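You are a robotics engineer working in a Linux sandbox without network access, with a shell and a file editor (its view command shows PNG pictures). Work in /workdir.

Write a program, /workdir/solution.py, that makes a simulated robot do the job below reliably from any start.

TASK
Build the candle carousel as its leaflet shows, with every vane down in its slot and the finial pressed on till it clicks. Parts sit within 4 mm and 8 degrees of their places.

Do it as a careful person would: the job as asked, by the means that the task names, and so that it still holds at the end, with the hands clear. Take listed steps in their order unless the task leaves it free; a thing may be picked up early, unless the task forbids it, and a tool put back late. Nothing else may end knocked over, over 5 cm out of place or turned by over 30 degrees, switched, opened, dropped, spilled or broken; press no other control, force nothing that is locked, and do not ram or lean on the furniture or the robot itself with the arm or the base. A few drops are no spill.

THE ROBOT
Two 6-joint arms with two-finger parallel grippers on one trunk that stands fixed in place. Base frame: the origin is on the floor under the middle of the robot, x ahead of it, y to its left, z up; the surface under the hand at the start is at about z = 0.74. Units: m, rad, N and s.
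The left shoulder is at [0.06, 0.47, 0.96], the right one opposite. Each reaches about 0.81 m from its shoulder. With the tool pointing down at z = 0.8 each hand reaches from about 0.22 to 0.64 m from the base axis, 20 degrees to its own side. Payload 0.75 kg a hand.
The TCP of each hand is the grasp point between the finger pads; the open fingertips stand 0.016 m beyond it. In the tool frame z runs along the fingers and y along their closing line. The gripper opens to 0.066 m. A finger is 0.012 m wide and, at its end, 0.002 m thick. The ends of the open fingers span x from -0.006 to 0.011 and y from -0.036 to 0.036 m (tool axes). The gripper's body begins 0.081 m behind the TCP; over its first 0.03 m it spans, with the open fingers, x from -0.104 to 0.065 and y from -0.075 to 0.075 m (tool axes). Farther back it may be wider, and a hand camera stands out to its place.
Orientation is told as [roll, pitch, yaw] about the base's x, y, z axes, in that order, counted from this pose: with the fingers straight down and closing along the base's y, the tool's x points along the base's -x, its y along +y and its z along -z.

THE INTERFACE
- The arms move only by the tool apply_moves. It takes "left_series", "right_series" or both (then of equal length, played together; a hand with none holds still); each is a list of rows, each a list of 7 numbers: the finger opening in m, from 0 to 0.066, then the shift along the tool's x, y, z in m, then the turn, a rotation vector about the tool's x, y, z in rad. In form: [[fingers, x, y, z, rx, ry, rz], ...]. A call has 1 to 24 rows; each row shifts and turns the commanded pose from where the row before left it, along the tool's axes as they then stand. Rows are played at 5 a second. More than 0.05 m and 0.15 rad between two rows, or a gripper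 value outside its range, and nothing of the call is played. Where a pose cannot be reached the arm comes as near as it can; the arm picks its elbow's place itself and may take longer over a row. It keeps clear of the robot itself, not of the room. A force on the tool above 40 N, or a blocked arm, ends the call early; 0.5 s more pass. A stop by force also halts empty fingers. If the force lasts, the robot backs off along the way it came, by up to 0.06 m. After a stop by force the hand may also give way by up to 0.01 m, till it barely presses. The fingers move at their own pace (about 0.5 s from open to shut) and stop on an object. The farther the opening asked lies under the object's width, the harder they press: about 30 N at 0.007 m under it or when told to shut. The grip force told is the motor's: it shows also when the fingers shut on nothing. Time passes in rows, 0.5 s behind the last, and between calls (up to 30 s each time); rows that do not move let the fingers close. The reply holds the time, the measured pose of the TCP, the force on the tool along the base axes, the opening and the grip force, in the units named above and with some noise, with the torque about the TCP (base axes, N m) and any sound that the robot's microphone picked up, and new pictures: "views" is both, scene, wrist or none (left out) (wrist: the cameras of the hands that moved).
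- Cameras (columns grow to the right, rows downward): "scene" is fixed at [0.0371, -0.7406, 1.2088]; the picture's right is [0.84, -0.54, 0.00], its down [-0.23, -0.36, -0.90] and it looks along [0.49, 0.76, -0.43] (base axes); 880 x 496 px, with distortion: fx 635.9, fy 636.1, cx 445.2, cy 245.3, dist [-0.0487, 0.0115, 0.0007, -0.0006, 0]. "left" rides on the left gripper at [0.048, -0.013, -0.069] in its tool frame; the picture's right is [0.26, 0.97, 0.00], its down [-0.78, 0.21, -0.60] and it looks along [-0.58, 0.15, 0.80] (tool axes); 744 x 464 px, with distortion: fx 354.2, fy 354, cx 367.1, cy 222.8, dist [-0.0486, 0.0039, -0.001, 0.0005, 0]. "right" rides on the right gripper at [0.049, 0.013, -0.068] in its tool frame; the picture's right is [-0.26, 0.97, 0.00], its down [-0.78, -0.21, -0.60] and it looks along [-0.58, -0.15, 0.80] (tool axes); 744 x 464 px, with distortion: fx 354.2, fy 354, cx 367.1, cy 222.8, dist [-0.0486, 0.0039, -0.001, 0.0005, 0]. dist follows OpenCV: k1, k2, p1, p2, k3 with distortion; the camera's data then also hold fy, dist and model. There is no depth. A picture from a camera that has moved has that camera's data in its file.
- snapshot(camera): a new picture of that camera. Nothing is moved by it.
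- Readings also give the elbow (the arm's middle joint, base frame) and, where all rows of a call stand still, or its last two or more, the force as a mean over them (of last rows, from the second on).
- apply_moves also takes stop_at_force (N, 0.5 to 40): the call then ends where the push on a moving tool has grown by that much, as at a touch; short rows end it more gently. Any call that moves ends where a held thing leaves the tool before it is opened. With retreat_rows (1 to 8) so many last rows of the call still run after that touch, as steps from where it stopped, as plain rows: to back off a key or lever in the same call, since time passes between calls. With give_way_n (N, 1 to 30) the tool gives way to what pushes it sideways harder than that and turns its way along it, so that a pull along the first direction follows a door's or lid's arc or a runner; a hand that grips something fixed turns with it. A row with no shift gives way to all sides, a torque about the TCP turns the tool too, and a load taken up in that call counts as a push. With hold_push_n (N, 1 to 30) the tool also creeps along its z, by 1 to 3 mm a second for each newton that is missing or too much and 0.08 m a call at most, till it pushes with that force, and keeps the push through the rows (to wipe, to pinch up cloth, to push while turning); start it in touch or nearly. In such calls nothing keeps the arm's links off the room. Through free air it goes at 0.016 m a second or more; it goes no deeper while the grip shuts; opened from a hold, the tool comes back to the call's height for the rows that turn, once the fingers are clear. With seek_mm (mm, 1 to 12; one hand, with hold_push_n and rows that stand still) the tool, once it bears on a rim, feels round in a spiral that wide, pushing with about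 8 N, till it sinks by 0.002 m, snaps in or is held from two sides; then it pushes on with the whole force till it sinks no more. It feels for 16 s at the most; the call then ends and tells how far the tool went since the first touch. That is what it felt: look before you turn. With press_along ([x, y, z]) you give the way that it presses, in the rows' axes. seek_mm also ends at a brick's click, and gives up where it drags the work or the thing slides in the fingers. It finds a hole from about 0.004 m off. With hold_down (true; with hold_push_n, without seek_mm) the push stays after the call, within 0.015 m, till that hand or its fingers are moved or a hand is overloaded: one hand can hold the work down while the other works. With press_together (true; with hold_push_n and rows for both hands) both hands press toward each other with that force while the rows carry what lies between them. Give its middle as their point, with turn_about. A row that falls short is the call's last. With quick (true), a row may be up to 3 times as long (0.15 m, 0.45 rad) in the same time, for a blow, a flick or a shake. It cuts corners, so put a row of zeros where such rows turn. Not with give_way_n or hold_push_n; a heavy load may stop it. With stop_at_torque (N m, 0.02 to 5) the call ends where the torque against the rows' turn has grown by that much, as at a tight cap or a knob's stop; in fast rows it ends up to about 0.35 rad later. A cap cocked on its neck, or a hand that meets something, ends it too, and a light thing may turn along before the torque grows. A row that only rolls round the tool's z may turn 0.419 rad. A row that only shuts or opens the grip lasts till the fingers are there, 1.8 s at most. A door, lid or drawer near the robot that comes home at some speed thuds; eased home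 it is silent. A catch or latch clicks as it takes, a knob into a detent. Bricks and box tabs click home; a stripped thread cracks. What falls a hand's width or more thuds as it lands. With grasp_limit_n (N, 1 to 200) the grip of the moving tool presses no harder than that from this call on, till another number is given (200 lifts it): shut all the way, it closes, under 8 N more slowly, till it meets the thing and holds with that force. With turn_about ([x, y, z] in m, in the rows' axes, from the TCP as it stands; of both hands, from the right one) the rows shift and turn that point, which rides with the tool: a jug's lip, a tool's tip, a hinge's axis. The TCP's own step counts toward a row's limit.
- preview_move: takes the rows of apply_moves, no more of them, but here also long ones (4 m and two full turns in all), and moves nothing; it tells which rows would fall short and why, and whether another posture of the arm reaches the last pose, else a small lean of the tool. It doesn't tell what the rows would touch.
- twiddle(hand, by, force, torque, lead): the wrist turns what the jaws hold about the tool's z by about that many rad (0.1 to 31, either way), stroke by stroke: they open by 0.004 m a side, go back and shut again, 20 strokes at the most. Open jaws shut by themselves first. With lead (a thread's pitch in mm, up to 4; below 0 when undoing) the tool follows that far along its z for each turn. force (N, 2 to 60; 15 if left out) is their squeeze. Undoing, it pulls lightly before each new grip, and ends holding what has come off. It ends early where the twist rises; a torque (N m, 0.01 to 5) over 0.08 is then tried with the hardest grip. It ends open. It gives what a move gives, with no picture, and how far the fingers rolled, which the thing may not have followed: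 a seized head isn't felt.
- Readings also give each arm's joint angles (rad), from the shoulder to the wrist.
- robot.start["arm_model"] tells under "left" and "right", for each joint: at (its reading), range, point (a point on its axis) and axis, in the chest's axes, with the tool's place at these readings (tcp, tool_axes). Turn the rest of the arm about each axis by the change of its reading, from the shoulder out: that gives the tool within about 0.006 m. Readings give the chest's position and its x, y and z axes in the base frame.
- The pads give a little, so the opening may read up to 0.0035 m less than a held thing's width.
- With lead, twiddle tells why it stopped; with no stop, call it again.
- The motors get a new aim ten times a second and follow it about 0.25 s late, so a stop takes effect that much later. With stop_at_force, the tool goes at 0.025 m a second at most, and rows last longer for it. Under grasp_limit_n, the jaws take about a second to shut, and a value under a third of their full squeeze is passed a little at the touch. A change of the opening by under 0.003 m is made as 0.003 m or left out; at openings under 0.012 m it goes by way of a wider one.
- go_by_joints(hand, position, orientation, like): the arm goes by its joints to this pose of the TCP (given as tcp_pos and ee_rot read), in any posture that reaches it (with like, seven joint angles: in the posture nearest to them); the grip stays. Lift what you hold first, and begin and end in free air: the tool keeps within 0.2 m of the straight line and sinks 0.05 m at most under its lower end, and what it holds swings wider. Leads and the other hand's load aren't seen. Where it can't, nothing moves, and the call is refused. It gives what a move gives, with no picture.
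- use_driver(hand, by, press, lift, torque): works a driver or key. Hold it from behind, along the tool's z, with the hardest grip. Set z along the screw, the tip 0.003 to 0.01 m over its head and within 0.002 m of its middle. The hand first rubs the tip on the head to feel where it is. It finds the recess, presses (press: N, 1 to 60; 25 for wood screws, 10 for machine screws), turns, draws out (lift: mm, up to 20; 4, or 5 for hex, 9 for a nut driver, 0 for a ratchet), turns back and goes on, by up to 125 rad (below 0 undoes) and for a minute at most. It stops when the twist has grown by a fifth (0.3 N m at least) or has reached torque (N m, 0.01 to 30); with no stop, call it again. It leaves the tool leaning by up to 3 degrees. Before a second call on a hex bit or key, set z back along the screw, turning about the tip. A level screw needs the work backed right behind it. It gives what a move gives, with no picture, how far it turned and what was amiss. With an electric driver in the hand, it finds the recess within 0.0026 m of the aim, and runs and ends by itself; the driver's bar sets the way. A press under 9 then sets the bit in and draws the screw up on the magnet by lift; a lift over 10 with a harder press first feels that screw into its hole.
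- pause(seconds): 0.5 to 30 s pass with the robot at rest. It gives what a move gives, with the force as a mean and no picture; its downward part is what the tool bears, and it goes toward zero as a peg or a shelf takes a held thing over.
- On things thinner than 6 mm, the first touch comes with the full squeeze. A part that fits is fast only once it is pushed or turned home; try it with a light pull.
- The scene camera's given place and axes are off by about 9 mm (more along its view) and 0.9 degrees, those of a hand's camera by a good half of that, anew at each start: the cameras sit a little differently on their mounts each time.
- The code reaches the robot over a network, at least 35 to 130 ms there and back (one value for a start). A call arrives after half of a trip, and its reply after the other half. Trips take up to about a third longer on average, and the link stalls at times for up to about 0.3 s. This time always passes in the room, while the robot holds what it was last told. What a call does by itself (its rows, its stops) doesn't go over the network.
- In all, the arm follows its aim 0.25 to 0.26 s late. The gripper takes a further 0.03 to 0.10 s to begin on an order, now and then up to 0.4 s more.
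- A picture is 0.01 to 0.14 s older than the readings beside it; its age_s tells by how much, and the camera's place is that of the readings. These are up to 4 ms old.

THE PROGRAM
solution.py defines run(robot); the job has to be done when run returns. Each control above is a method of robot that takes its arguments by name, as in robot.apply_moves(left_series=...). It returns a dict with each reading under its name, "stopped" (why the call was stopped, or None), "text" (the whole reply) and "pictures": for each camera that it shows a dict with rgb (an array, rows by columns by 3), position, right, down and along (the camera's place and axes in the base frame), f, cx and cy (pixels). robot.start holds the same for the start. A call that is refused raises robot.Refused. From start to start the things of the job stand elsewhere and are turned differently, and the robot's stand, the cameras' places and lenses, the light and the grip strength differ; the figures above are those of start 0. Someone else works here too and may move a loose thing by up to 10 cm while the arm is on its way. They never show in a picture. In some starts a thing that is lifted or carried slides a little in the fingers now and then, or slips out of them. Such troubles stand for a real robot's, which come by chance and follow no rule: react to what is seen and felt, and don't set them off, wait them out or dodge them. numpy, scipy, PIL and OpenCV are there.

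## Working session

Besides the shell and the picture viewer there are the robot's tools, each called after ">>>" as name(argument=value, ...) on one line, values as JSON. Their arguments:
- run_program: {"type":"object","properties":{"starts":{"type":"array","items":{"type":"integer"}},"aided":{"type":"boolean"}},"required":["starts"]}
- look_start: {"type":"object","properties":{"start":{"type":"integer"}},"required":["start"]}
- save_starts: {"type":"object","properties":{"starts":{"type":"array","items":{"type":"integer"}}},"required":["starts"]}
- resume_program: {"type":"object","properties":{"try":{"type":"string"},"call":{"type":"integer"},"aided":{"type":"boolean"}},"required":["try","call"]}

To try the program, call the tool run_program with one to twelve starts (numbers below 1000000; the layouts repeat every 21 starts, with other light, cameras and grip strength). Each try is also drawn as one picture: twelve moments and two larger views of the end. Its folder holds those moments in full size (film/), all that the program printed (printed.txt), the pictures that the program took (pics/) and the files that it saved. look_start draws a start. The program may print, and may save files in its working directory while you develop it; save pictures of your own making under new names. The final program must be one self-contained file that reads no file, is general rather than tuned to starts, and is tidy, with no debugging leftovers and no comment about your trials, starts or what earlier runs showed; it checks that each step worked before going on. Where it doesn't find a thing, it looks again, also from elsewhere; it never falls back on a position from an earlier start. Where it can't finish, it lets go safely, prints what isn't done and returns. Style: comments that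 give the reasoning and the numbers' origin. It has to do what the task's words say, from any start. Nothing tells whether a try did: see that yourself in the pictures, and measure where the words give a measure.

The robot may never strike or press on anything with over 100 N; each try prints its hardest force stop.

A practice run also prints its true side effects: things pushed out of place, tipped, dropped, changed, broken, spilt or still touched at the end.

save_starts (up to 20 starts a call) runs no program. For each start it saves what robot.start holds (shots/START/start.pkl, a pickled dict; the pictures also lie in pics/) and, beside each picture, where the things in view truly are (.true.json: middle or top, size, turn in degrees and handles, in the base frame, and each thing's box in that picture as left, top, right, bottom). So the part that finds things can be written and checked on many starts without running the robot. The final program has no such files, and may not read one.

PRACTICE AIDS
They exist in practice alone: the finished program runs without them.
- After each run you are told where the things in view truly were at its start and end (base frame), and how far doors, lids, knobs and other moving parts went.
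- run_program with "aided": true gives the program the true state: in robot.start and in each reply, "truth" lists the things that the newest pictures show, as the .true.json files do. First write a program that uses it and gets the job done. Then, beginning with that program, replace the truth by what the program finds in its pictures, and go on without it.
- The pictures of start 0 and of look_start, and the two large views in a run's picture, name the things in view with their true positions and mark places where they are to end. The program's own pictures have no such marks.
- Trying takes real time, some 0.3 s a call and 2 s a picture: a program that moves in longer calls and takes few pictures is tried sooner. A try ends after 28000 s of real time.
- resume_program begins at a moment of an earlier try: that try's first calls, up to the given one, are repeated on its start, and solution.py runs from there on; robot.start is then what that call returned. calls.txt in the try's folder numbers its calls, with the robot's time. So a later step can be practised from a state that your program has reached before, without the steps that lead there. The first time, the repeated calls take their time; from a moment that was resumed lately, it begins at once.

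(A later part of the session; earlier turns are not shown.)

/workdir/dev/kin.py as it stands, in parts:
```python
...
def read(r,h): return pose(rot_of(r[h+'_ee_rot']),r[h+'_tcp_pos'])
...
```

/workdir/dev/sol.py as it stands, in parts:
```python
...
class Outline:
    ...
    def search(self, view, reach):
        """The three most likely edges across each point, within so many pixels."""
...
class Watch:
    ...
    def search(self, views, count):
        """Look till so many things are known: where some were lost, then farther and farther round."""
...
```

```bash
cd /workdir; cat dev/harness.py; cat dev/t_det.py; ls runs/025_start5 | head -40
```

```text
"""Development wrapper: logs, checkpoints, stored views."""
import os;os.environ['OMP_NUM_THREADS']=os.environ['OPENBLAS_NUM_THREADS']='1'
import sys,time,pickle,traceback,glob,io
sys.path.insert(0,'/workdir/dev')
import sol
from sol import *
np.set_printoptions(precision=1,suppress=True,linewidth=220)
KNOWN={('kind',n):k for n,k in KINDS.items()};KNOWN.update({('shape',n):k.shape for n,k in KINDS.items()})
IDS={id(v):k for k,v in KNOWN.items()}
class Rec:
    def __init__(s,robot,n=0): s._r=robot;s.start=robot.start;s.Refused=robot.Refused;s.n=n;s.t=robot.start.get('t',0);s.truth=None
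    def __getattr__(s,k):
        def f(**kw):
            s.n+=1;r=getattr(s._r,k)(**kw);s.t=r.get('t',s.t)
            if r.get('truth'): s.truth=r['truth']
            t=r.get('text','');x=[l for l in t.splitlines() if any(w in l.lower() for w in('sound','heard','click','thud','short','left the tool'))]
            if r.get('stopped') or x: log('   !',k,r.get('stopped'),x)
            return r
        return f
class P(pickle.Pickler):
    def persistent_id(s,o): return ('robot',) if isinstance(o,Rec) else IDS.get(id(o))
def dump(o,f):
    with open(f,'wb') as h: P(h).dump(o)
def undump(f,robot=None):
    class U(pickle.Unpickler):
        def persistent_load(s,k): return robot if k==('robot',) else KNOWN[k]
    return U(open(f,'rb')).load()
def _gs(s):
    d={k:v for k,v in s.__dict__.items() if k!='smooth'};d['rgb']=cv2.imencode('.png',d['rgb'])[1];return d
def _ss(s,d):
    s.__dict__.update(d)
    if s.rgb.ndim<3: s.rgb=cv2.imdecode(s.rgb,1)
View.__getstate__=_gs;View.__setstate__=_ss
R=None;LOG=None
def log(*a,show=False):
    global LOG
    if LOG is None: LOG=open('log.txt','w')
    print('%4d %4.0f'%(R.n,R.t) if R else '',*a,file=LOG,flush=True)
    if show: print('%d %.0f'%(R.n,R.t),*a,flush=True)
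def mm(x): return np.r_[x[:3]*1e3,x[3:]/DEG]
def wrapm(cls,name):
    def deco(f):
        orig=getattr(cls,name);setattr(cls,name,lambda self,*a,**k:f(orig,self,*a,**k))
    return deco
STATE={'m':0}
@wrapm(Watch,'measure')
def _(orig,s,views,spreads,hand,*a,**k):
    b0={b:b.T for b in spreads};STATE['m']+=1;nm='m_%04d.pkl'%R.n
    P_=orig(s,views,spreads,hand,*a,**k)
    o=' '.join('%s %.2f/%d %s'%(b.kind.name,b.match,b.points,mm(between(T,b.T))) for b,T in b0.items())
    if len(b0)>1:
        X=[b.pose(s.rig.stances) for b in b0];o=o[:0]+' '.join('%s %.2f/%d d%.1f'%(b.kind.name,b.match,b.points,norm(between(T,b.T)[:3])*1e3) for b,T in b0.items())+' rel %s'%mm(between(X[1],X[0]))
    st=[mm(between(x.T,T))[:3] for x,T in P_.items() if isinstance(x,Stance) and x is not s.arms[hand].stance]
    log('   fit',hand[0],len(views),o,*st)
    dump((views,list(spreads),s.things,{x:T for x,T in P_.items() if isinstance(x,Stance)},b0,spreads),nm);return P_
@wrapm(Rig,'settle')
def _(orig,s,hand,goal,point,*a,**k):
    n=R.n;r=orig(s,hand,goal,point,*a,**k);log('   settle',hand[0],R.n-n,'%.2f'%(r*1e3),(apply(s.tool(hand),point)-apply(goal,point))*1e3);return r
@wrapm(Rig,'sink')
def _(orig,s,hand,point,depth,**k):
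    p=apply(s.tool(hand),point);orig(s,hand,point,depth,**k);log('   sink %.1f'%(depth*1e3),(apply(s.tool(hand),point)-p)*1e3,'F',np.array(s.reply[hand+'_ft_force']))
@wrapm(Rig,'straight')
def _(orig,s,hand,goal,*a,**k):
    orig(s,hand,goal,*a,**k);log('   straight',hand[0],(s.tool(hand)-goal)[:3,3]*1e3,'F',np.array(s.reply[hand+'_ft_force']),'o %.1f'%(s.reply[hand+'_opening']*1e3))
@wrapm(Rig,'fingers')
def _(orig,s,hand,o,**k):
    r=orig(s,hand,o,**k);log('   fingers',hand[0],'%.1f->%.1f'%(o*1e3,r*1e3),s.reply[hand+'_grasp_force']);return r
@wrapm(Hands,'pick')
def _(orig,s,part,hand,grip,T):
    log(' pick',part.kind.name,hand,part.T[:3,3]*1e3,'up',part.T[2,:3],'w %.1f cost %.1f tilt %.0f skew %.0f'%(grip.width[0]*1e3,grip.cost[0],np.arccos(-T[2,2])/DEG,norm(between(grip.G[0],grip.open_at[0])[3:])/DEG),'at',apply(grip.G[0],PADS)*1e3);return orig(s,part,hand,grip,T)
@wrapm(Hands,'hand_over')
def _(orig,s,part,T,held,taken):
    checkpoint(s);log(' handover',part.hand,T[:3,3]*1e3,'w %.1f'%(taken.width[0]*1e3),'at',apply(taken.G[0],PADS)*1e3);return orig(s,part,T,held,taken)
@wrapm(Mounting,'run')
def _(orig,s):
    checkpoint(s.job);log(' mount',s.part.kind.name,s.hand,s.seat[:3,3]*1e3,'tilt %.0f'%(np.arccos(-s.tool_at(0)[2,2])/DEG));return orig(s)
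@wrapm(Job,'confirm')
def _(orig,s,step,part,*a):
    seats=s.free_seats(step);r=orig(s,step,part,*a);T=inv(s.support(step).T)@part.T;log(' mounted' if r else ' NOT mounted',part.kind.name,mm(between(step.nearest(seats,T),T)),'%.2f'%part.match);return r
@wrapm(Job,'recover')
def _(orig,s,t):
    log(traceback.format_exc(limit=-3).replace('/workdir/dev/','')[-420:] if 0 else '',' TROUBLE',t,[f.name for f in traceback.extract_tb(t.__traceback__) if f.name not in('_','<lambda>')][1:]);checkpoint(s,'tr');STATE['t']=STATE.get('t',0)+1
    if STATE['t']>STATE.get('most',99): raise RuntimeError('enough')
    import contextlib
    with contextlib.redirect_stdout(io.StringIO()): return orig(s,t)
@wrapm(Hands,'put_down')
def _(orig,s,part):
    log(' put down',part.kind.name,part.hand);return orig(s,part)
@wrapm(Watch,'forget')
def _(orig,s,b):
    orig(s,b);log(' forget',b.kind.name,s.lost[-1].middle*1e3)
@wrapm(Job,'bring')
def _(orig,s,*a):
    checkpoint(s);return orig(s,*a)
@wrapm(Watch,'detect')
def _(orig,s,views,P_,least):
    dump((views,s.things,P_,least),'d_%04d.pkl'%R.n);n=len(s.things);orig(s,views,P_,least);log(' detect',len(views),' '.join('%s %.2f'%(b.kind.name[:4],b.match)+(' %s up %.2f'%(b.T[:3,3]*1e3,b.T[2,2]) if n else '') for b in s.things[n:]),'missing',s.missing())
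@wrapm(Rig,'press')
def _(orig,s,hand,goal,point,F):
    orig(s,hand,goal,point,F);log('   press',F,'F',np.array(s.reply[hand+'_ft_force']),(s.tool(hand)-goal)[:3,3]*1e3,'snaps',s.snaps)
@wrapm(Job,'inspect')
def _(orig,s):
    checkpoint(s);log(' inspect');return orig(s)
Rig.snaps=0
MOVES=[]
@wrapm(Rig,'follow')
def _(orig,s,paths,**k):
    pre={h:(s.arms[h].stance.q.copy(),s.arms[h].aim.copy(),{w:v.copy() for w,v in s.arms[h].learnt.items()},s.arms[h].aims(p-s.arms[h].offsets)) for h,p in paths.items()}
    orig(s,paths,**k)
    for h,p in paths.items():
        a=s.arms[h];q0,a0,L,(aims,way)=pre[h]
        MOVES.append(dict(n=R.n,h=h,q0=q0,a0=a0,L=L,aims=np.array(aims),way=way,path=p-a.offsets,q=a.stance.q,aim=a.aim,learn=k.get('learn',True),grip=a.grip))
def checkpoint(job,name='ck'):
    rp=job.rig.reply;job.rig.reply={k:v for k,v in rp.items() if k!='pictures' and k not in HANDS and k!='scene'};dump(job,name+'_%04d.pkl'%R.n);job.rig.reply=rp
def start(robot):
    """-> job, resumed"""
    global R
    if robot.start.get('t',0)>1:
        run,n=open('/workdir/resume.txt').read().split();R=Rec(robot,int(n));job=undump('/workdir/runs/%s/ck_%04d.pkl'%(run,int(n)),R)
        log('resume; tcp diff',[(np.array(robot.start[h+'_tcp_pos'])-job.rig.reply[h+'_tcp_pos'])*1e3 for h in HANDS] if 'left_tcp_pos' in robot.start else '-');return job,True
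    R=Rec(robot);return Job(R),False
def guarded(f):
    t=time.process_time()
    try: f()
    except Exception as e: log(traceback.format_exc(limit=-4));log('FAILED',repr(e),show=True)
    pickle.dump(MOVES,open('moves.pkl','wb'));log('cpu %.0f'%(time.process_time()-t),show=True)
def upgrade(job):
    """checkpoints from before context 10"""
    if not hasattr(job,'zones'):
        job.zones=surroundings(*job.mat,np.zeros((0,3)))[1];job.fetches=6*(len(job.mounted)==1)
    return job
_und=undump
def undump(f,robot=None):
    o=_und(f,robot);return upgrade(o) if isinstance(o,Job) else o
from harness import *
from tools import overlay,sheet
run,n=sys.argv[1],int(sys.argv[2])
views,things,P_,least=undump('/workdir/runs/%s/d_%04d.pkl'%(run,n))
if len(sys.argv)>3:
    c=np.array(list(map(float,sys.argv[3:6])))*MM
    near=best_views(views,c+KINDS['vane'].marks*.3,6);ims=[]
    for v in near:
        u=v.project(c[None])[0].astype(int);u=np.clip(u,(120,90),(624,374));ims.append(overlay(v,[],{},2,box=[u[0]-120,u[1]-90,u[0]+120,u[1]+90]))
    sheet(ims,3,labels=['%.2f'%norm(v.T[:3,3]-c) for v in near])
w=Watch.__new__(Watch);w.things=list(things);w.mat=undump(sorted(glob.glob("/workdir/runs/%s/ck_*"%run))[0]).mat if things else None;w.mounted={};t=time.time();k=len(things)
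Watch.detect.__closure__
import harness
harness.R=type('R',(),dict(n=0,t=0))
os.chdir('/tmp');w.detect(views,P_,least);print(len(views),'t %.0f'%(time.time()-t),[(b.kind.name,round(b.match,2),(b.middle*1e3).round(),b.T[2,2].round(2)) for b in w.things[k:] if k or b.kind.name in('hub','vane','finial')],w.missing())
calls.txt
ck_0044.pkl
ck_0056.pkl
ck_0082.pkl
ck_0099.pkl
ck_0125.pkl
ck_0139.pkl
ck_0172.pkl
ck_0186.pkl
ck_0205.pkl
ck_0230.pkl
ck_0243.pkl
ck_0268.pkl
ck_0286.pkl
ck_0311.pkl
ck_0327.pkl
ck_0430.pkl
ck_0445.pkl
ck_0466.pkl
ck_0481.pkl
ck_0508.pkl
ck_0526.pkl
ck_0565.pkl
ck_0579.pkl
ck_0614.pkl
ck_0630.pkl
ck_0652.pkl
ck_0665.pkl
ck_0688.pkl
ck_0697.pkl
ck_0713.pkl
ck_0727.pkl
ck_0816.pkl
ck_0845.pkl
ck_0872.pkl
ck_0884.pkl
ck_0898.pkl
ck_0912.pkl
ck_0926.pkl
ck_0946.pkl
```

```bash
cd /workdir; awk '$1>=436 && $1<=560' runs/025_start9/log.txt | cut -c1-190 | head -90
```

```text
 436 1053    sink 10.0 [-0.1 -2.5 -9.2] F [-1.9 -4.4 -0.2]
 438 1053    fit r 2 post 0.81/176 d0.9 base 0.78/642 d0.5 rel [  0.1  82.2  27.1   0.1  -0.1 -57.3] [-2.1 -2.2  2.5]
 439 1056    straight r [0.2 0.1 1.4] F [ 7.1 15.1 -1.9] o 13.3
 441 1056    fit r 2 post 0.82/165 d0.1 base 0.77/600 d0.2 rel [ -0.1  82.4  15.9   0.1  -0.3 -57.3] [-2.3 -2.1  2.7]
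 442 1058    fingers r 22.5->22.3 0.2
 443 1061    straight r [ 1.1 -0.   0. ] F [ 6.9 13.9 -2.4] o 22.3
 445 1061    fit r 2 base 0.79/713 [ 0.1 -0.1  0.4 -0.2  0.3  0. ] [-2.4 -1.6  2.3]
 445 1061    fit r 2 post 0.86/176 d0.3 base 0.78/714 d0.0 rel [ -0.   82.3  16.1   0.7  -0.4 -57. ] [-2.3 -1.6  2.4]
 445 1061    fit r 2 post 0.86/180 d0.0 base 0.79/714 d0.0 rel [ -0.   82.3  16.1   0.6  -0.4 -57. ] [-2.2 -1.6  2.4]
 445 1061  mounted post [-0.2  0.1  0.1  0.7 -0.1  0. ] 0.86
 445 1061  pick beam left [332.9  45.  745.9] up [ 0. -0.  1.] w 22.0 cost 2.4 tilt 23 skew 0 at [0.  1.1 7.8]
 448 1072    fingers l 30.0->30.1 0.1
 450 1077    fit l 1 beam 0.97/143 [ 2.5 -2.9 -3.8 -1.2 -2.1 -0.1]
 450 1077    fit l 1 beam 0.98/144 [ 0.  -0.  -0.1 -0.  -0.  -0. ]
 452 1080    fit l 2 beam 0.97/327 [ 0.1 -0.5  0.4  0.1 -1.3 -0.2] [-0.6  0.  -0.1]
 452 1080    fit l 1 beam 0.97/182 [-0.  -0.1 -0.   0.   0.1 -0. ]
 453 1084    straight l [ 2.  -2.2  5.2] F [1.1 0.3 1.6] o 30.4
 459 1100    settle l 6 6.19 [ 2.1 -2.1  5.4]
 460 1101    fingers l 30.1->30.1 0.1
 462 1104    straight l [0.4 0.5 2.3] F [-6.6  5.2 -0.3] o 30.1
 462 1104  forget beam [334.8  41.4 747.4]
 462 1104   TROUBLE the fingers did not get the beam ['bring', 'take', 'pick', 'grasp']
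 475 1133  detect 5 beam 0.74 [338.4  61.  748.7] up 0.83 missing []
 475 1133  pick beam left [338.4  61.  748.7] up [ 0.6 -0.   0.8] w 22.0 cost 5.2 tilt 18 skew 32 at [0.  1.1 7.8]
 478 1147    fingers l 33.3->33.1 0.1
 481 1154    fit l 1 beam 0.80/210 [-3.5 -0.  -1.1  0.1 34.2 -0. ]
 481 1154    fit l 1 beam 0.81/209 [-0.   0.  -0.   0.  -0.3  0. ]
 483 1156    fit l 2 beam 0.77/431 [-0.1  0.7 -1.3  0.4  0.3 -0. ] [-0.1 -0.  -0.1]
 483 1156    fit l 1 beam 0.75/212 [-0.   0.1 -0.   0.  -0.  -0. ]
 483 1156   TROUBLE the beam has shifted ['bring', 'take']
 483 1156  pick beam left [336.   62.  744.5] up [-0.  0.  1.] w 22.0 cost 3.3 tilt 15 skew 0 at [ 0.  25.8  7.9]
 484 1158    fingers l 30.0->30.1 0.0
 487 1165    fit l 1 beam 0.89/172 [ 1.7 -3.2 -1.4 -1.3 -1.2 -0. ]
 487 1165    fit l 1 beam 0.89/173 [-0.  -0.1 -0.  -0.  -0.  -0. ]
 489 1168    fit l 2 beam 0.81/354 [  1.9  -5.5   2.3   0.7 -17.4   0. ] [ 0.2 -0.5  0.2]
 489 1168    fit l 1 beam 0.87/206 [ 0.1 -0.  -0.2 -0.2  2.3 -0. ]
 489 1168   TROUBLE the beam has shifted ['bring', 'take']
 489 1168  pick beam right [338.7  52.9 745.3] up [ 0.3 -0.   1. ] w 22.0 cost 4.6 tilt 17 skew 20 at [ 0.  26.5  7.6]
 491 1175    fingers r 35.4->35.2 0.1
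 494 1181    fit r 1 beam 0.85/154 [-3.7 -0.8 -2.8 -2.2 14.9  0.4]
 494 1181    fit r 1 beam 0.84/155 [-0.  -0.  -0.1 -0.   0.2  0. ]
 496 1184    fit r 2 beam 0.74/337 [ 0.1 -7.5  1.5  2.1  0.   0.1] [ 0.8 -0.1  0.3]
 496 1184    fit r 1 beam 0.66/185 [ 0.  -0.2  0.   0.  -0.2  0. ]
 496 1184   TROUBLE the beam has shifted ['bring', 'take']
 496 1184  pick beam left [335.1  44.8 743.4] up [ 0. -0.  1.] w 22.0 cost 4.6 tilt 5 skew 10 at [ 0.  50.8  7.9]
 499 1194    fingers l 33.7->33.1 0.1
 502 1201    fit l 1 beam 0.98/129 [-0.  -0.3  1.   1.3 -0.1 -0.1]
 502 1201    fit l 1 beam 0.98/129 [-0.  -0.   0.   0.   0.1  0. ]
 504 1203    fit l 2 beam 0.96/272 [-0.1  0.2  0.7  0.2 -1.   0.1] [-0.  -0.1 -0. ]
 504 1203    fit l 1 beam 0.93/142 [-0.   0.   0.  -0.  -0.2  0. ]
 505 1207    straight l [ 1.  -2.3  0.7] F [ 11.9 -21.5   0.2] o 33.1
 508 1214    settle l 3 0.76 [ 0.3 -0.4  0.4]
 509 1215    fingers l 0.0->20.9 32.6
 510 1218    straight l [-0.2 -1.2  1.4] F [ 1.7 -2.  -1.2] o 20.9
 511 1218    fit l 1 beam 0.84/93 [-0.4  1.3  7.6  8.6  0.   1.5]
 511 1218  mount beam left [  0.   0. 141.] tilt 6
 517 1233    fit l 2 beam 0.74/287 d1.1 base 0.94/225 d3.5 rel [ -1.4  -4.3 192.8  -2.9  -1.1 179.6] [ 0.7  3.  -0.5]
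 517 1233    fit l 2 beam 0.78/286 d0.2 base 0.95/226 d0.1 rel [ -0.8  -5.  193.2  -2.2  -0.9 179.8] [-1.6  3.7  0.4]
 527 1268    settle l 10 0.65 [-0.3  0.1  1.1]
 529 1268    fit l 2 beam 0.80/275 d0.4 base 0.95/216 d0.4 rel [ -0.6  -0.4 189.4   0.   -0.3 179.7] [-1.9  3.5  0.1]
 530 1274    sink 11.4 [ -1.1   1.4 -12.5] F [-5.8  4.1 -4.6]
 532 1274    fit l 2 beam 0.71/294 d0.1 base 0.95/222 d0.5 rel [ -1.3   1.3 177.    1.6  -1.8 179.7] [-1.5  3.2  0.5]
 533 1276    straight l [-0.   1.6 -3. ] F [-8.7  6.4 -4.2] o 20.7
 535 1280    settle l 2 0.48 [-0.2 -0.1  1.4]
 537 1280    fit l 2 beam 0.78/315 d0.3 base 0.94/259 d1.4 rel [ -1.6   0.7 161.5  -0.3  -0.7 179.8] [-1.9  2.3  1.5]
 545 1308    settle l 8 1.15 [-1.2  0.1 -0.6]
 547 1308    fit l 2 beam 0.76/313 d0.2 base 0.95/261 d0.9 rel [ -0.5  -0.4 159.9  -0.6  -0.3 179.7] [-2.1  2.7  0.9]
 548 1314    sink 9.9 [-0.6  0.8 -9.7] F [ 0.4 -0.6 -1.6]
 550 1314    fit l 2 beam 0.87/312 d0.3 base 0.95/273 d0.3 rel [ -0.9   0.5 150.2   1.5  -1.2 179.9] [-2.4  3.1  0.8]
 551 1317    straight l [-0.4 -0.6  2.1] F [ 13.6 -11.5   2.9] o 20.7
 553 1317    fit l 2 beam 0.84/289 d0.3 base 0.95/291 d0.3 rel [ -0.7  -1.2 141.5  -1.9  -0.5 179.7] [-1.9  3.   0.8]
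 554 1318    fingers l 29.9->29.9 0.1
 555 1321    straight l [ 0.5 -0.2  3.3] F [-7.   6.5 -2.8] o 29.9
 557 1321    fit l 2 base 0.94/313 [-0.3 -0.2  0.3  0.2 -0.1 -0.1] [-1.1  1.1  0.1]
 557 1321    fit l 2 beam 0.86/355 d0.6 base 0.94/303 d0.1 rel [  -0.2   -0.6  140.8    0.5    0.2 -180. ] [-1.6  3.1  1.4]
 557 1321    fit l 2 beam 0.86/358 d0.1 base 0.94/303 d0.0 rel [  -0.2   -0.5  140.7    0.6    0.2 -180. ] [-1.5  3.1  1.3]
 557 1321  mounted beam [ 0.2  0.5 -0.3 -0.1  0.4  0. ] 0.86
 557 1321  pick taper left [ 298.8 -140.9  744.8] up [-0.  0.  1.] w 12.8 cost 0.2 tilt 45 skew 0 at [-0.7  0.  53.3]
 560 1358    fingers l 20.8->20.7 0.0
```

```bash
cd /workdir; cat src/60_rig.py
```

```text
# ---------------------------------------------------------------------------------------------
# Driving the soft arms
# ---------------------------------------------------------------------------------------------

OPEN = .066
JOINT_SIGNS = {'left': np.array([-1, 1, 1, -1, 1, -1]), 'right': np.ones(6)}


def read_joints(reply, hand):
    """The joint angles; the TCP's place, which is read more finely, sharpens them."""
    q = np.delete(reply[hand + '_joint angles'], 2) * JOINT_SIGNS[hand]
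    T, told, J = forward(hand, q), read_pose(reply, hand), jacobian(hand, q)
    weighted = J.T / np.array([.1 * MM] * 3 + [.0012] * 3) ** 2
    return q + np.linalg.solve(weighted @ J + np.eye(6) / .0005 ** 2,
                               weighted @ np.r_[told[:3, 3] - T[:3, 3], rotvec(told @ inv(T))])


def gravity_levers(hand, q):
    """Roughly the torque (kg m) with which the arm's own weight turns each joint."""
    frames = link_frames(hand, q)
    levers = np.zeros(6)
    for last, mass, place in ((1, .8, (.02, 0, .2)), (2, .8, (0, 0, .15)), (5, 1., (-.02, 0, .09))):
        centre = apply(frames[last], np.array(place))
        for j in range(last + 1):
            levers[j] -= mass * cross(frames[j][:3, JOINT_AXES[j]], centre - frames[j][:3, 3])[2]
    return levers


class Arm:
    """Book-keeping for one arm. Joint angles are as read; `aim` is what the motors were told.

    Friction holds each joint until its aim is some way ahead of it. That lead is the sag under
    the arm's weight plus or minus the play, and a joint lands off it by the scatter. The
    figures come from step responses; what they miss is learnt as the arm moves."""

    SAG = np.array([0, -.030, -.009, -.03, -.05, 0])
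    PLAY = np.array([.003, .0106, .0055, .002, .0035, .004])
    PLAY_BY_LOAD = np.array([0, .0105, 0, 0, 0, 0])
    SCATTER = np.array([.0009, .002, .0025, .003, .0025, .0035])
    STIFFNESS = np.array([43, 265, 227, 78, 37, 10.])   # N m for each radian of lead

    def __init__(self, hand, calibration):
        self.hand, self.calibration = hand, calibration
        self.grip, self.stance, self.gain = OPEN, None, np.ones(3)
        self.aim, self.command, self.aim_known = None, None, False
        self.learnt = {1: np.zeros(6), -1: np.zeros(6)}

    @property
    def offsets(self):
        return self.calibration.offsets[self.hand]

    def lead(self, q, way=0):
        """How far ahead the aim must be to move each joint up (1), down (-1) or hold it (0)."""
        load = gravity_levers(self.hand, q)
        return (self.SAG * load + way * (self.PLAY + self.PLAY_BY_LOAD * abs(load))
                + (1 + way) / 2 * self.learnt[1] + (1 - way) / 2 * self.learnt[-1])

    def learn(self, end, ways):
        """Correct the leads by how a move has ended. A free move ends within 6 mm and 17 mrad; beyond
        that the arm has met something, or the robot has cut rows short, and the aim is in doubt."""
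        miss = between(forward(self.hand, end), forward(self.hand, self.stance.q))
        self.aim_known &= bool(norm(miss[:3]) < 6 * MM and norm(miss[3:]) < .017)
        for way, learnt in self.learnt.items() if self.aim_known else ():
            learnt[:] = np.clip(learnt + (ways == way) * .2 * np.clip(end - self.stance.q, -.005, .005), -.008, .008)

    def take_aim(self, aim, known):
        self.aim, self.command, self.aim_known = aim, forward(self.hand, aim), known

    def rows(self, aims):
        """The rows that lead from the present aim through the given ones."""
        rows = []
        for aim in np.clip(aims, JOINT_LOW + .002, JOINT_HIGH - .002):
            step = between(self.command, forward(self.hand, aim))
            parts = int(max(norm(step[:3]) / .045, norm(step[3:]) / .135)) + 1
            for T in forward(self.hand, np.linspace(self.aim, aim, parts + 1)[1:]):
                # Rows are rounded on their way. Each makes up for the last, or the errors would add up.
                step = between(self.command, T)
                step = np.r_[step[:3].round(4), step[3:].round(3)]
                rows.append([float(self.grip)] + step.tolist())
                self.command = self.command @ twist(step)
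            self.aim = np.array(aim)
        return rows

    def aims(self, path):
        """Aims that make the joints run along a path, and the way that each has gone last."""
        aims, way, turned_at = [], np.zeros(6), self.stance.q
        for q, ahead in zip(path, np.vstack([path[1:], path[-1:]])):
            # A joint is driven once it has a noticeable way to go, here or in the next row.
            driven = abs(ahead - turned_at) > .0004
            way = np.where(driven, np.sign(ahead - turned_at), way)
            turned_at = np.where(driven, q, turned_at)
            aims.append(np.where(way, q + self.lead(q, way), self.aim))
        return aims, way

    def smoothed(self, aims, way):
        """The robot renews its motors' aims only once they are 1 mm or 9 mrad off, and then with a
        jerk. Short steps keep the jerks small, and a quiver of the last joint keeps them coming."""
        steps = np.vstack([np.linspace(a, b, int(abs(b - a).max() / .004) + 2)[1:] for a, b in zip([self.aim] + aims, aims)])
        steps[:-1, 5] += .012 * way * (-1) ** np.arange(len(steps) - 1, 0, -1)
        return steps


class Trouble(Exception):
    """Something didn't go as planned; the step is taken up again from what is seen then."""


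class Rig:
    """Both arms and their cameras, in the calibrated frame."""

    def __init__(self, robot):
        self.robot, self.calibration, self.snaps = robot, Calibration(), 0
        self.arms = {hand: Arm(hand, self.calibration) for hand in HANDS}
        self.note(robot.start)
        for arm in self.arms.values():
            arm.take_aim(arm.stance.q + arm.lead(arm.stance.q), False)

    def listen(self, reply):
        self.snaps += any(word in str(reply.get('heard')) for word in ('snap', 'click'))
        return reply

    def note(self, reply):
        self.reply = self.listen(reply)
        for hand, arm in self.arms.items():
            q = read_joints(reply, hand)
            arm.stance = Stance(hand, q, reply[hand + '_opening'], self.calibration.tool(hand, q))

    @property
    def stances(self):
        return {hand: arm.stance for hand, arm in self.arms.items()}

    def tool(self, hand):
        return self.arms[hand].stance.T

    def joints(self, hand):
        return self.arms[hand].stance.q + self.calibration.offsets[hand]

    def fix_aim(self, hand):
        """Rows only change the aim; where it isn't known, this sets it to hold the arm as it is."""
        arm = self.arms[hand]
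        if not arm.aim_known:
            aim = arm.stance.q + arm.lead(arm.stance.q)
            T = forward(hand, aim)
            angles = Rotation.from_matrix((T @ POINTING_DOWN)[:3, :3]).as_euler('xyz')
            try:
                self.note(self.robot.go_by_joints(hand=hand, position=T[:3, 3].tolist(), orientation=angles.tolist(),
                                                  like=list(self.reply[hand + '_joint angles'])))
                arm.take_aim(aim, not self.reply['stopped'])
            except self.robot.Refused:
                pass

    def play(self, aims, **options):
        """Send aims to one hand or both; it is a trouble if they don't run to their end."""
        rows = {hand: self.arms[hand].rows(aims[hand]) for hand in aims}
        count = max(map(len, rows.values()))
        rows = {h: r + [[float(self.arms[h].grip)] + [0.] * 6] * (count - len(r)) for h, r in rows.items()}
        for k in range(0, count, 24):
            try:
                self.note(self.robot.apply_moves(**{h + '_series': r[k:k + 24] for h, r in rows.items()}, **options))
                fault = self.reply['stopped'] or next(
                    (line for line in self.reply['text'].splitlines() if 'short' in line or 'reach' in line), None)
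            except self.robot.Refused as refusal:
                fault = 'a move was refused (%s)' % refusal
            if fault:
                # The robot then goes on from where it has got to.
                for hand in rows:
                    self.arms[hand].take_aim(self.arms[hand].stance.q, False)
                raise Trouble(fault)

    def follow(self, paths, learn=True, fine=False):
        """Run along paths of true joint angles; then take the lead off, or the joints creep on."""
        aims, ways, ends = {}, {}, {}
        for hand, path in paths.items():
            self.fix_aim(hand)
            arm, path = self.arms[hand], path - self.calibration.offsets[hand]
            (aims[hand], ways[hand]), ends[hand] = arm.aims(path), path[-1]
            aims[hand] += [aims[hand][-1], np.where(ways[hand], path[-1] + arm.lead(path[-1]), arm.aim)]
            if fine:
                aims[hand] = arm.smoothed(aims[hand], ways[hand][5] or 1)
        self.play(aims)
        for hand in paths if learn else ():
            self.arms[hand].learn(ends[hand], ways[hand])

    def straight(self, hand, goal, step, **options):
        """Move the tool along a straight line, in steps that shorten towards its end."""
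        start = self.tool(hand)
        way = between(start, goal)
        count = max(norm(way[:3]), .15 * norm(way[3:])) / step
        path = inverse(hand, blend(start, goal, np.sin(np.linspace(0, np.pi / 2, int(1.5 * count) + 3)[1:])))
        if abs(np.diff(np.vstack([self.joints(hand), path]), axis=0)).max() > .7:
            raise Trouble('the arm cannot follow a straight line here')
        self.follow({hand: path}, **options)

    def arc(self, hand, point):
        """How a point on the tool moves for each radian of the shoulder."""
        return jacobian(hand, self.joints(hand), apply(self.tool(hand), point))[:3, 1]

    def settle(self, hand, goal, point, within, tries, height=1., lever=.012):
        """Correct the last millimetres till a point on the tool is at its place; gives what is left.

        Each correction drives only those joints that gain more than their own scatter costs.
        Errors along the shoulder's arc count by the factor `height`, turns by `lever`."""
        arm, errors = self.arms[hand], [np.inf] * 3
        for attempt in range(tries + 1):
            T, arc = self.tool(hand), unit(self.arc(hand, point))
            scale = np.diag([1, 1, 1, lever, lever, lever])
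            scale[:3, :3] -= (1 - height) * np.outer(arc, arc)
            error = scale @ np.r_[apply(goal, point) - apply(T, point), rotvec(goal @ inv(T))]
            errors.append(norm(error))
            # A large error that three corrections haven't lessened means that something is in the way.
            if errors[-1] < within or attempt == tries or min(errors[-3:]) > max(2.5 * MM, .7 * errors[-4]):
                return errors[-1]
            J = scale @ jacobian(hand, self.joints(hand), apply(T, point))
            chosen = np.array(list(itertools.product((0, 1), repeat=6)))[1:]
            Jc = J * chosen[:, None]
            steps = np.linalg.solve(Jc.transpose(0, 2, 1) @ Jc + 1e-4 * np.eye(6), (error @ Jc)[..., None])[..., 0]
            costs = norm(error - steps @ J.T) ** 2 + .7 * (norm(Jc * arm.SCATTER) ** 2).sum(1)
            self.follow({hand: self.joints(hand) + np.outer((.5, 1), steps[costs.argmin()])}, fine=True)

    def sink(self, hand, point, depth, **options):
        """Lower a point on the tool by the shoulder alone, so that no other joint's scatter comes in."""
        fractions = np.linspace(0, 1, int(abs(depth) / (1.5 * MM)) + 3)[1:]
        turns = np.outer(fractions, np.eye(6)[1] * -depth / self.arc(hand, point)[2])
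        self.follow({hand: self.joints(hand) + turns}, fine=True, **options)

    def press(self, hand, goal, point, force):
        """Push a point on the tool straight down. An aim that simply lay below it would push the soft
        arm sideways too; so each joint is given the lead that makes its own share of the force."""
        self.fix_aim(hand)
        arm, q = self.arms[hand], inverse(hand, goal)
        J = jacobian(hand, q, apply(goal, point))
        way = -np.sign(np.linalg.inv(J)[:, 2]) * (force > 0)
        aim = q - arm.offsets + arm.lead(q, way) - force * J[2] / arm.STIFFNESS
        self.play({hand: list(np.linspace(arm.aim, aim, 8)[1:]) + [aim] * 3})

    def fingers(self, hand, opening, **options):
        arm = self.arms[hand]
        arm.grip = float(np.clip(opening, 0, OPEN))
        self.play({hand: [arm.aim] * 2}, **options)
        return arm.stance.opening

    def look(self, *hands):
        return [self.view(hand, self.listen(self.robot.snapshot(camera=hand))['pictures'][hand]) for hand in hands]

    def view(self, hand, picture):
        view = View(picture, hand, self.stances, self.calibration.eyes, self.arms[hand].gain)
        self.arms[hand].gain = view.gain
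        return view
```

```bash
cd /workdir; cat dev/showm.py; ./py dev/showm.py 025_start9 452 483 489 496 504 2>&1 | tail -3
```

```text
from harness import *
from tools import overlay,sheet
def loadm(run,n): return undump('/workdir/runs/%s/m_%04d.pkl'%(run,n))
if __name__=='__main__':
    run=sys.argv[1];ims=[];lab=[];full='f' in sys.argv
    for n in [int(a) for a in sys.argv[2:] if a.isdigit()]:
        views,bodies,things,T,b0,sp=loadm(run,n)
        if len(bodies)>1:
            P=[b.pose(views[0].stances) for b in bodies];print(n,mm(between(P[1],P[0])))
        for v in views:
            b=bodies[0];c=v.project(apply(b.pose(v.stances),np.array([[0,0,0.]])))[0].astype(int);c=np.clip(c,(150,110),(594,354))
            ims.append(overlay(v,bodies,T,1 if full else 2.3,box=[0,0,744,464] if full else [c[0]-150,c[1]-110,c[0]+150,c[1]+110],gain=1.4));lab.append('%d %s'%(n,v.hand))
    sheet(ims,2,labels=lab)
```

View /workdir/v/a.png

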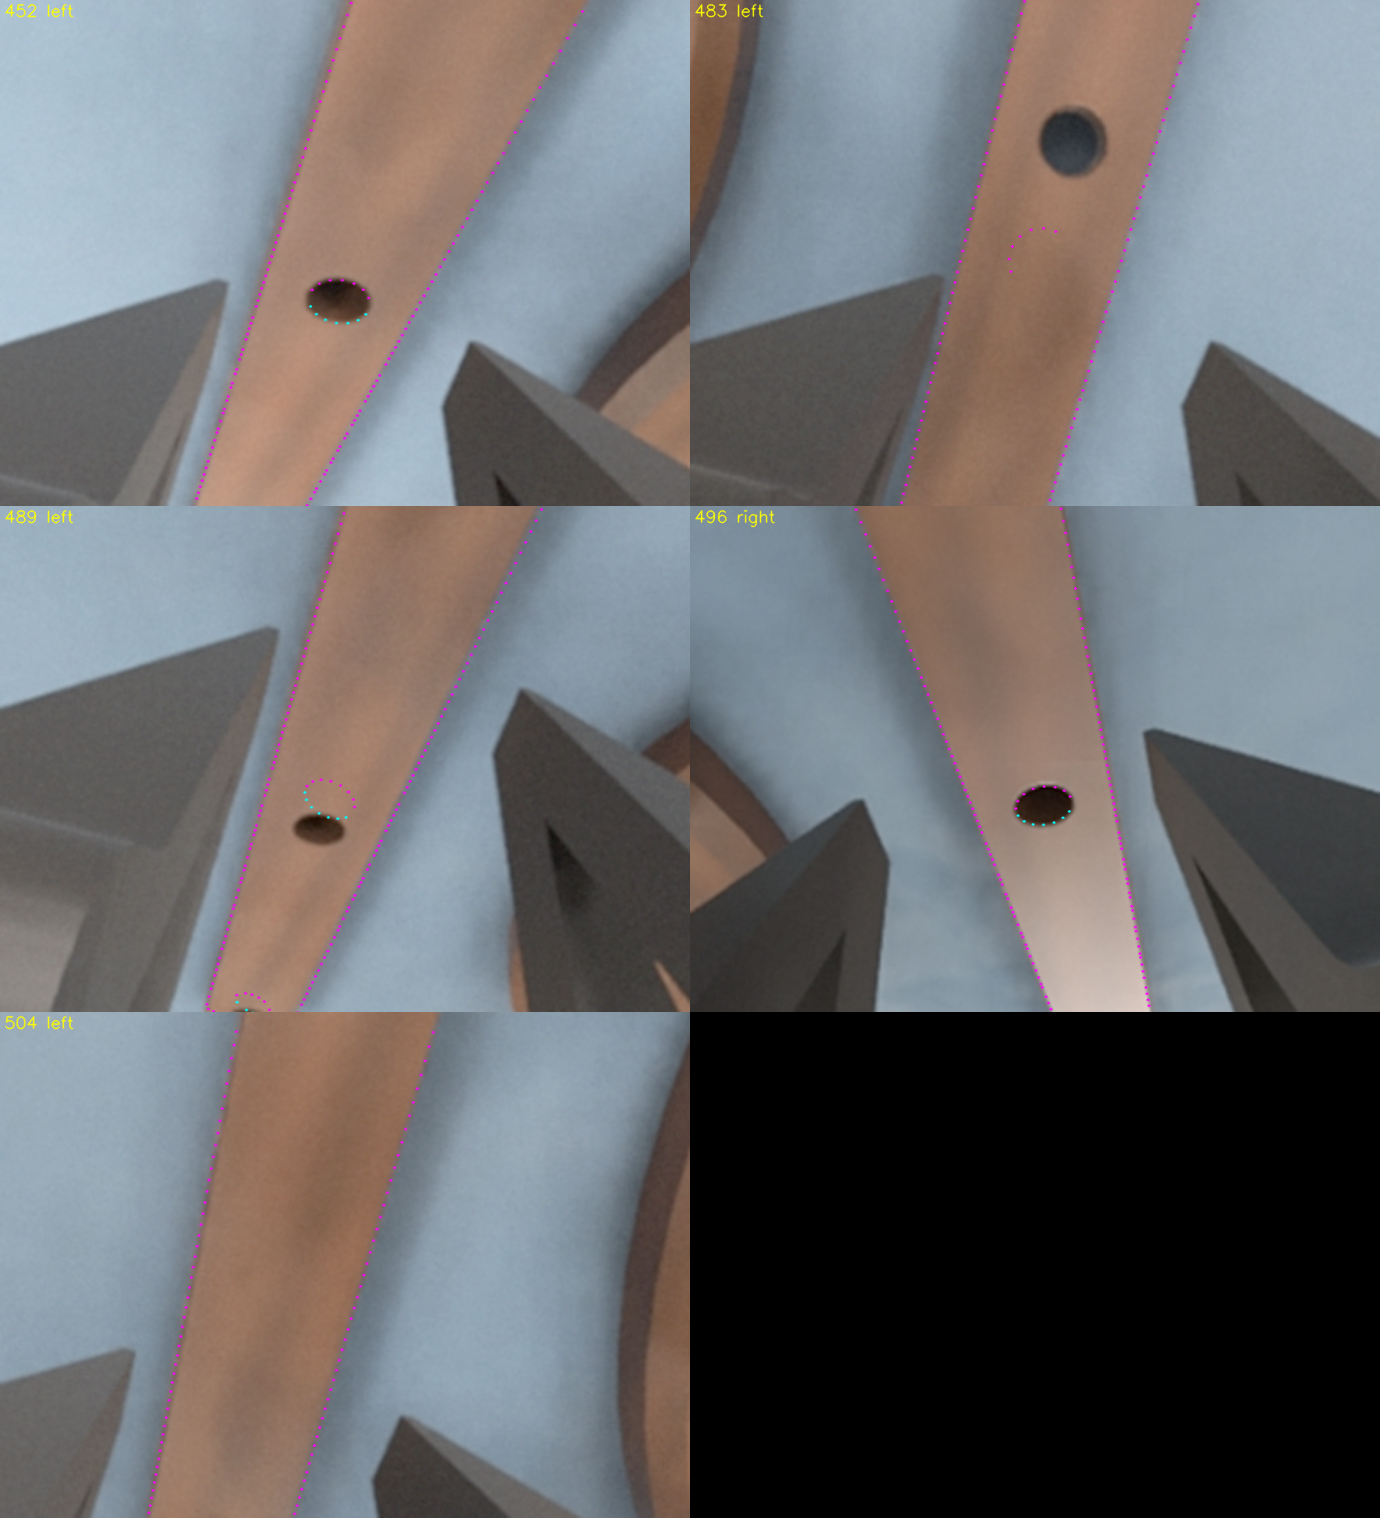

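```bash
cd /workdir; cat > dev/t_h.py <<'E'
import re,glob,numpy as np,collections
np.set_printoptions(precision=1,suppress=True,linewidth=200)
D=collections.defaultdict(list)
for f in sorted(glob.glob('/workdir/runs/025_start*/log.txt')):
    L=open(f).read().splitlines()
    for i,l in enumerate(L):
        m=re.search(r' pick (\w+) (\w+) \[(.*?)\] up \[(.*?)\]',l)
        if not m: continue
        up=np.array(m[4].split(),float);d=np.zeros(3);n=0;ok=None
        for k in L[i+1:i+14]:
            g=re.search(r'fit \w \d \w+ [\d.]+/\d+ \[(.*?)\]',k)
            if 'straight' in k or 'TROUBLE' in k: break
            if g: d+=np.array(g[1].split(),float)[:3];n+=1
        if n>=2: D[m[1]].append(d@up)
for k,v in D.items():
    v=np.array(v);print(k,len(v),'mean %.1f sd %.1f'%(v.mean(),v.std()),np.percentile(v,[2,10,50,90,98]))
E
python dev/t_h.py
```

```text
platter 13 mean -0.1 sd 2.1 [-2.4 -1.6 -0.8  3.4  4.6]
tree 33 mean 0.2 sd 0.9 [-1.7 -0.7  0.3  1.   2.2]
post 23 mean -0.1 sd 1.1 [-2.2 -1.8  0.   1.4  1.7]
beam 15 mean -1.0 sd 1.6 [-3.9 -3.1 -0.9  1.2  1.6]
taper 45 mean 0.7 sd 2.2 [-1.4 -1.1  0.2  2.4  7.2]
hub 12 mean 0.1 sd 1.1 [-1.8 -1.5  0.2  0.9  2.2]
vane 85 mean 0.1 sd 1.1 [-2.3 -1.2  0.2  1.4  1.9]
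finial 23 mean -1.1 sd 1.7 [-4.2 -2.7 -1.4  1.5  2.5]
```

```bash
cd /workdir; sed -n 118,195p src/30_shape.py; sed -n 1,95p src/70_room.py
```

```text
            rows = np.vstack([np.zeros((0, width))] + [r for p in pieces for r in getattr(p, name)])
            rows[:, :lengths] *= MM
            return rows

        self.edges, self.limbs, self.skin = gather('edges', 13, 3), gather('limbs', 7, 4), gather('skin', 7, 3)
        self.hulls = hulls = [h * MM for p in pieces for h in p.hulls]
        self.corners, self.feelers = np.vstack(hulls), feelers
        self.planes = np.tile([0, 0, 0, -1.], (len(hulls), MOST_PLANES, 1))
        for planes, corners in zip(self.planes, hulls):
            found = distinct(ConvexHull(corners / MM).equations) * [1, 1, 1, MM]
            planes[:len(found)] = found
        self.centres = np.array([(h.min(0) + h.max(0)) / 2 for h in hulls])
        self.radii = np.array([norm(h - c).max() for h, c in zip(hulls, self.centres)])
        self.middle = (self.corners.min(0) + self.corners.max(0)) / 2
        self.radius = norm(self.corners - self.middle).max()
        # What lies inside another piece is no part of the surface.
        self.edges = self.edges[self.distance(self.edges[:, :3]) > -.2 * MM]
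        self.skin = self.skin[self.distance(self.skin[:, :3] + .4 * MM * self.skin[:, 3:6]) > 0]

    @cached_property
    def bunches(self):
        """So many `feelers` spread over the surface, in bunches of 16, with their bounding balls."""
        P = np.vstack([self.corners, self.edges[:, :3], self.skin[:, :3]])
        corners = np.unique(self.corners, axis=0)[:self.feelers // 4 * (not len(self.limbs))]
        P = np.vstack([corners, P[spread_out(P, self.feelers - len(corners))]])
        P = np.resize(P, (1, self.feelers, 3))
        while P.shape[1] > 16:
            P = np.array([B[np.argsort(B[:, np.ptp(B, axis=0).argmax()])] for B in P]).reshape(2 * len(P), -1, 3)
        centres = (P.min(1) + P.max(1)) / 2
        return P, centres, norm(P - centres[:, None]).max(1)

    def distance(self, P):
        """Signed distance of points from the surface (too small, if anything, near corners)."""
        nearest = np.full(P.shape[:-1], np.inf)
        for planes in self.planes:
            planes = planes[norm(planes[:, :3]) > 0]
            nearest = np.minimum(nearest, (P @ planes[:, :3].T + planes[:, 3]).max(-1))
        return nearest

    def outline(self, eye):
        """Edges that face the eye: points, directions, outward normals, colours, and whether
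        each borders on the background rather than on another face."""
        P, along, n1, n2 = (self.edges[:, k:k + 3] for k in (0, 3, 6, 9))
        to_eye = unit(eye - P)
        c1, c2 = (n1 * to_eye).sum(1), (n2 * to_eye).sum(1)
        border = c1 * c2 < 0
        # A face seen almost edge-on puts two edges on one another; the inner one is left out.
        keep = border | ((np.minimum(c1, c2) > .2) & ((n1 * n2).sum(1) < .8))
        found = [(P[keep], along[keep], (n1 + n2)[keep], self.edges[keep, 12], border[keep])]
        axis, radius, nr, nz, colour = self.limbs[:, :3], *self.limbs[:, 3:].T
        to_eye = eye - axis
        cosine = (radius - to_eye[:, 2] * nz / nr) / np.maximum(norm(to_eye[:, :2]), 1e-6)
        keep = abs(cosine) < .98
        for side in (1, -1):
            a = heading(to_eye[keep]) + side * np.arccos(cosine[keep])
            out = np.c_[np.cos(a), np.sin(a), 0 * a]
            normal = nr[keep, None] * out + nz[keep, None] * EZ
            found.append((axis[keep] + radius[keep, None] * out, cross(normal, cross(EZ, out)), normal,
                          colour[keep], np.ones(len(a), bool)))
        return [np.concatenate(column) for column in zip(*found)]

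    def hides(self, P, eye, margin=-.12 * MM):
        """Which points are hidden from the eye by this shape, grown by the margin."""
        hidden = np.zeros(len(P), bool)
        ray = P - eye
        length, to_centre = norm(ray), self.centres - eye
        ahead = np.clip(ray @ to_centre.T / length[:, None], 0, length[:, None])
        aside = (to_centre ** 2).sum(1) - 2 * ahead * (ray @ to_centre.T) / length[:, None] + ahead ** 2
        i, k = np.nonzero(aside < (self.radii + max(margin, 0)) ** 2)
        if len(i):
            height = (self.planes[..., :3] @ eye + self.planes[..., 3] - margin)[k]
            slope = (self.planes[k, :, :3] @ ray[i, :, None])[..., 0]
            with np.errstate(divide='ignore', invalid='ignore'):
                at = -height / slope
            enter = np.where(slope < 0, at, 0).max(1)
            leave = np.where(slope > 0, at, 1).min(1)
            hidden[i[np.maximum(enter, 0) < np.minimum(leave, 1)]] = True
        return hidden
# ---------------------------------------------------------------------------------------------
# Keeping clear of things
# ---------------------------------------------------------------------------------------------

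NEVER = 1e3      # the cost of what cannot be done
ROOMY = .016     # clearances are not worked out beyond this
HOME = {hand: np.array([0, -.39, 1.75, 0, 1.3, 0]) for hand in HANDS}


class Solids:
    """The convex pieces of placed shapes, given as (shape, pose)."""

    def __init__(self, placed):
        self.placed = list(placed)
        self.planes = np.vstack([shape.planes @ inv(T) for shape, T in self.placed]).astype(np.float32)
        bounds = np.array([(P.min(0), P.max(0)) for shape, T in self.placed for P in (apply(T, h) for h in shape.hulls)])
        self.low, self.high = np.float32(bounds[:, 0]), np.float32(bounds[:, 1])

    def gap(self, shape, T, most=ROOMY):
        """How far a shape in each of the poses T stays from these solids."""
        if len(T) > 250:
            return np.concatenate([self.gap(shape, T[k:k + 250], most) for k in range(0, len(T), 250)])
        points, centres, radii = shape.bunches
        gaps, centres, reach = np.full(len(T), most), np.float32(apply(T, centres)), np.float32(radii[:, None] + most)
        low, high = centres - reach, centres + reach
        # Boxes round all poses, then round each pose and each bunch, sort out what is far away.
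        k = np.nonzero(((self.low < high.max((0, 1), initial=-9)) & (self.high > low.min((0, 1), initial=9))).all(1))[0]
        i, j = np.nonzero(((self.low[k] < high.max(1)[:, None]) & (self.high[k] > low.min(1)[:, None])).all(2))
        j, b = np.nonzero(((self.low[k := k[j], None] < high[i]) & (self.high[k, None] > low[i])).all(2))
        i, planes = i[j], self.planes[k[j]]
        near = ((planes[..., :3] @ centres[i, b, :, None])[..., 0] + planes[..., 3]).max(1) < reach[b, 0]
        i, b, planes = i[near], b[near], planes[near] @ np.float32(T[i[near]])
        np.minimum.at(gaps, i, (planes[..., :3] @ np.float32(points[b]).transpose(0, 2, 1) + planes[..., 3:]).max(1).min(1))
        return gaps

    def least_gap(self, parts):
        """The least gap of several shapes, given as (shape, poses, margin), for each set of poses."""
        gaps = np.full(len(parts[0][1]), ROOMY)
        for shape, T, margin in parts:
            alive = gaps > -4 * MM
            gaps[alive] = np.minimum(gaps[alive], self.gap(shape, T[alive], ROOMY + margin) - margin)
        return gaps


def gripper_parts(T, opening):
    """The margins make up for the spacing of the feelers, and for what the model leaves out."""
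    return [(finger, F, 0.) for finger, F in finger_poses(T, opening)] + [(PALM, T, 5 * MM)]


def arm_parts(hand, q, opening, load=None):
    frames = link_frames(hand, q)
    return (gripper_parts(frames[-1], opening) + [(link, frames[k], 12 * MM) for k, link in LINKS.items()]
            + ([(load.shape, frames[-1] @ load.T, 0.)] if load else []))


def awkwardness(arm, q):
    """The cost of postures. They keep some way from the joints' ends, from a stretched elbow and
    a straight wrist (where rows are ambiguous), and from folding the bracket onto the forearm."""
    read = q - arm.offsets
    spare = np.minimum(read - JOINT_LOW, JOINT_HIGH - read) - (.04, .008, .04, .08, .05, .08)
    fold = 2 - .35 * np.maximum(-np.cos(q[..., 5]), 0) - read[..., 4]
    slack = np.stack([spare.min(-1), read[..., 2] - .38, read[..., 4] - .16, fold], -1)
    cost = (np.maximum(1 - slack / (.12, .35, .3, .15), 0) ** 2).sum(-1) + .03 * (q[..., 3] ** 2 + q[..., 5] ** 2)
    return np.where(slack.min(-1) > 0, cost, NEVER)


def tightness(gap, brush=0.):
    """The cost of a small clearance. At a high price, it may fall short of the least by `brush`."""
    lack = .8 * MM - gap
    return np.where(lack < brush, 2.5 * np.maximum(1 - gap / (7 * MM), 0) ** 2 + 4 * (lack > 0), NEVER)


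LEVERS = np.array([.5, .55, .45, .2, .22, .13])


def travel(a, b):
    """About how far the hand goes between postures, from each joint's usual lever."""
    return norm((b - a) * LEVERS)


def find_way(arm, start, goal, solids, opening, load, caution):
    """Postures that lead clear of the solids, and their clearances (a lazy roadmap); None if none do."""
    hand = arm.hand

    def gaps(q):
        return solids.least_gap(arm_parts(hand, q, opening, load))

    # Near a tight end the way may be as tight, but it has to open out from there.
    ends = np.array([start, goal])
    end_gaps = np.minimum(gaps(ends), ROOMY) - 1.5 * MM

    def wanted(q):
        return np.minimum((end_gaps + .12 * caution * travel(q[:, None], ends)).min(1), .004 + .008 * caution)

    def leg(a, b):
```

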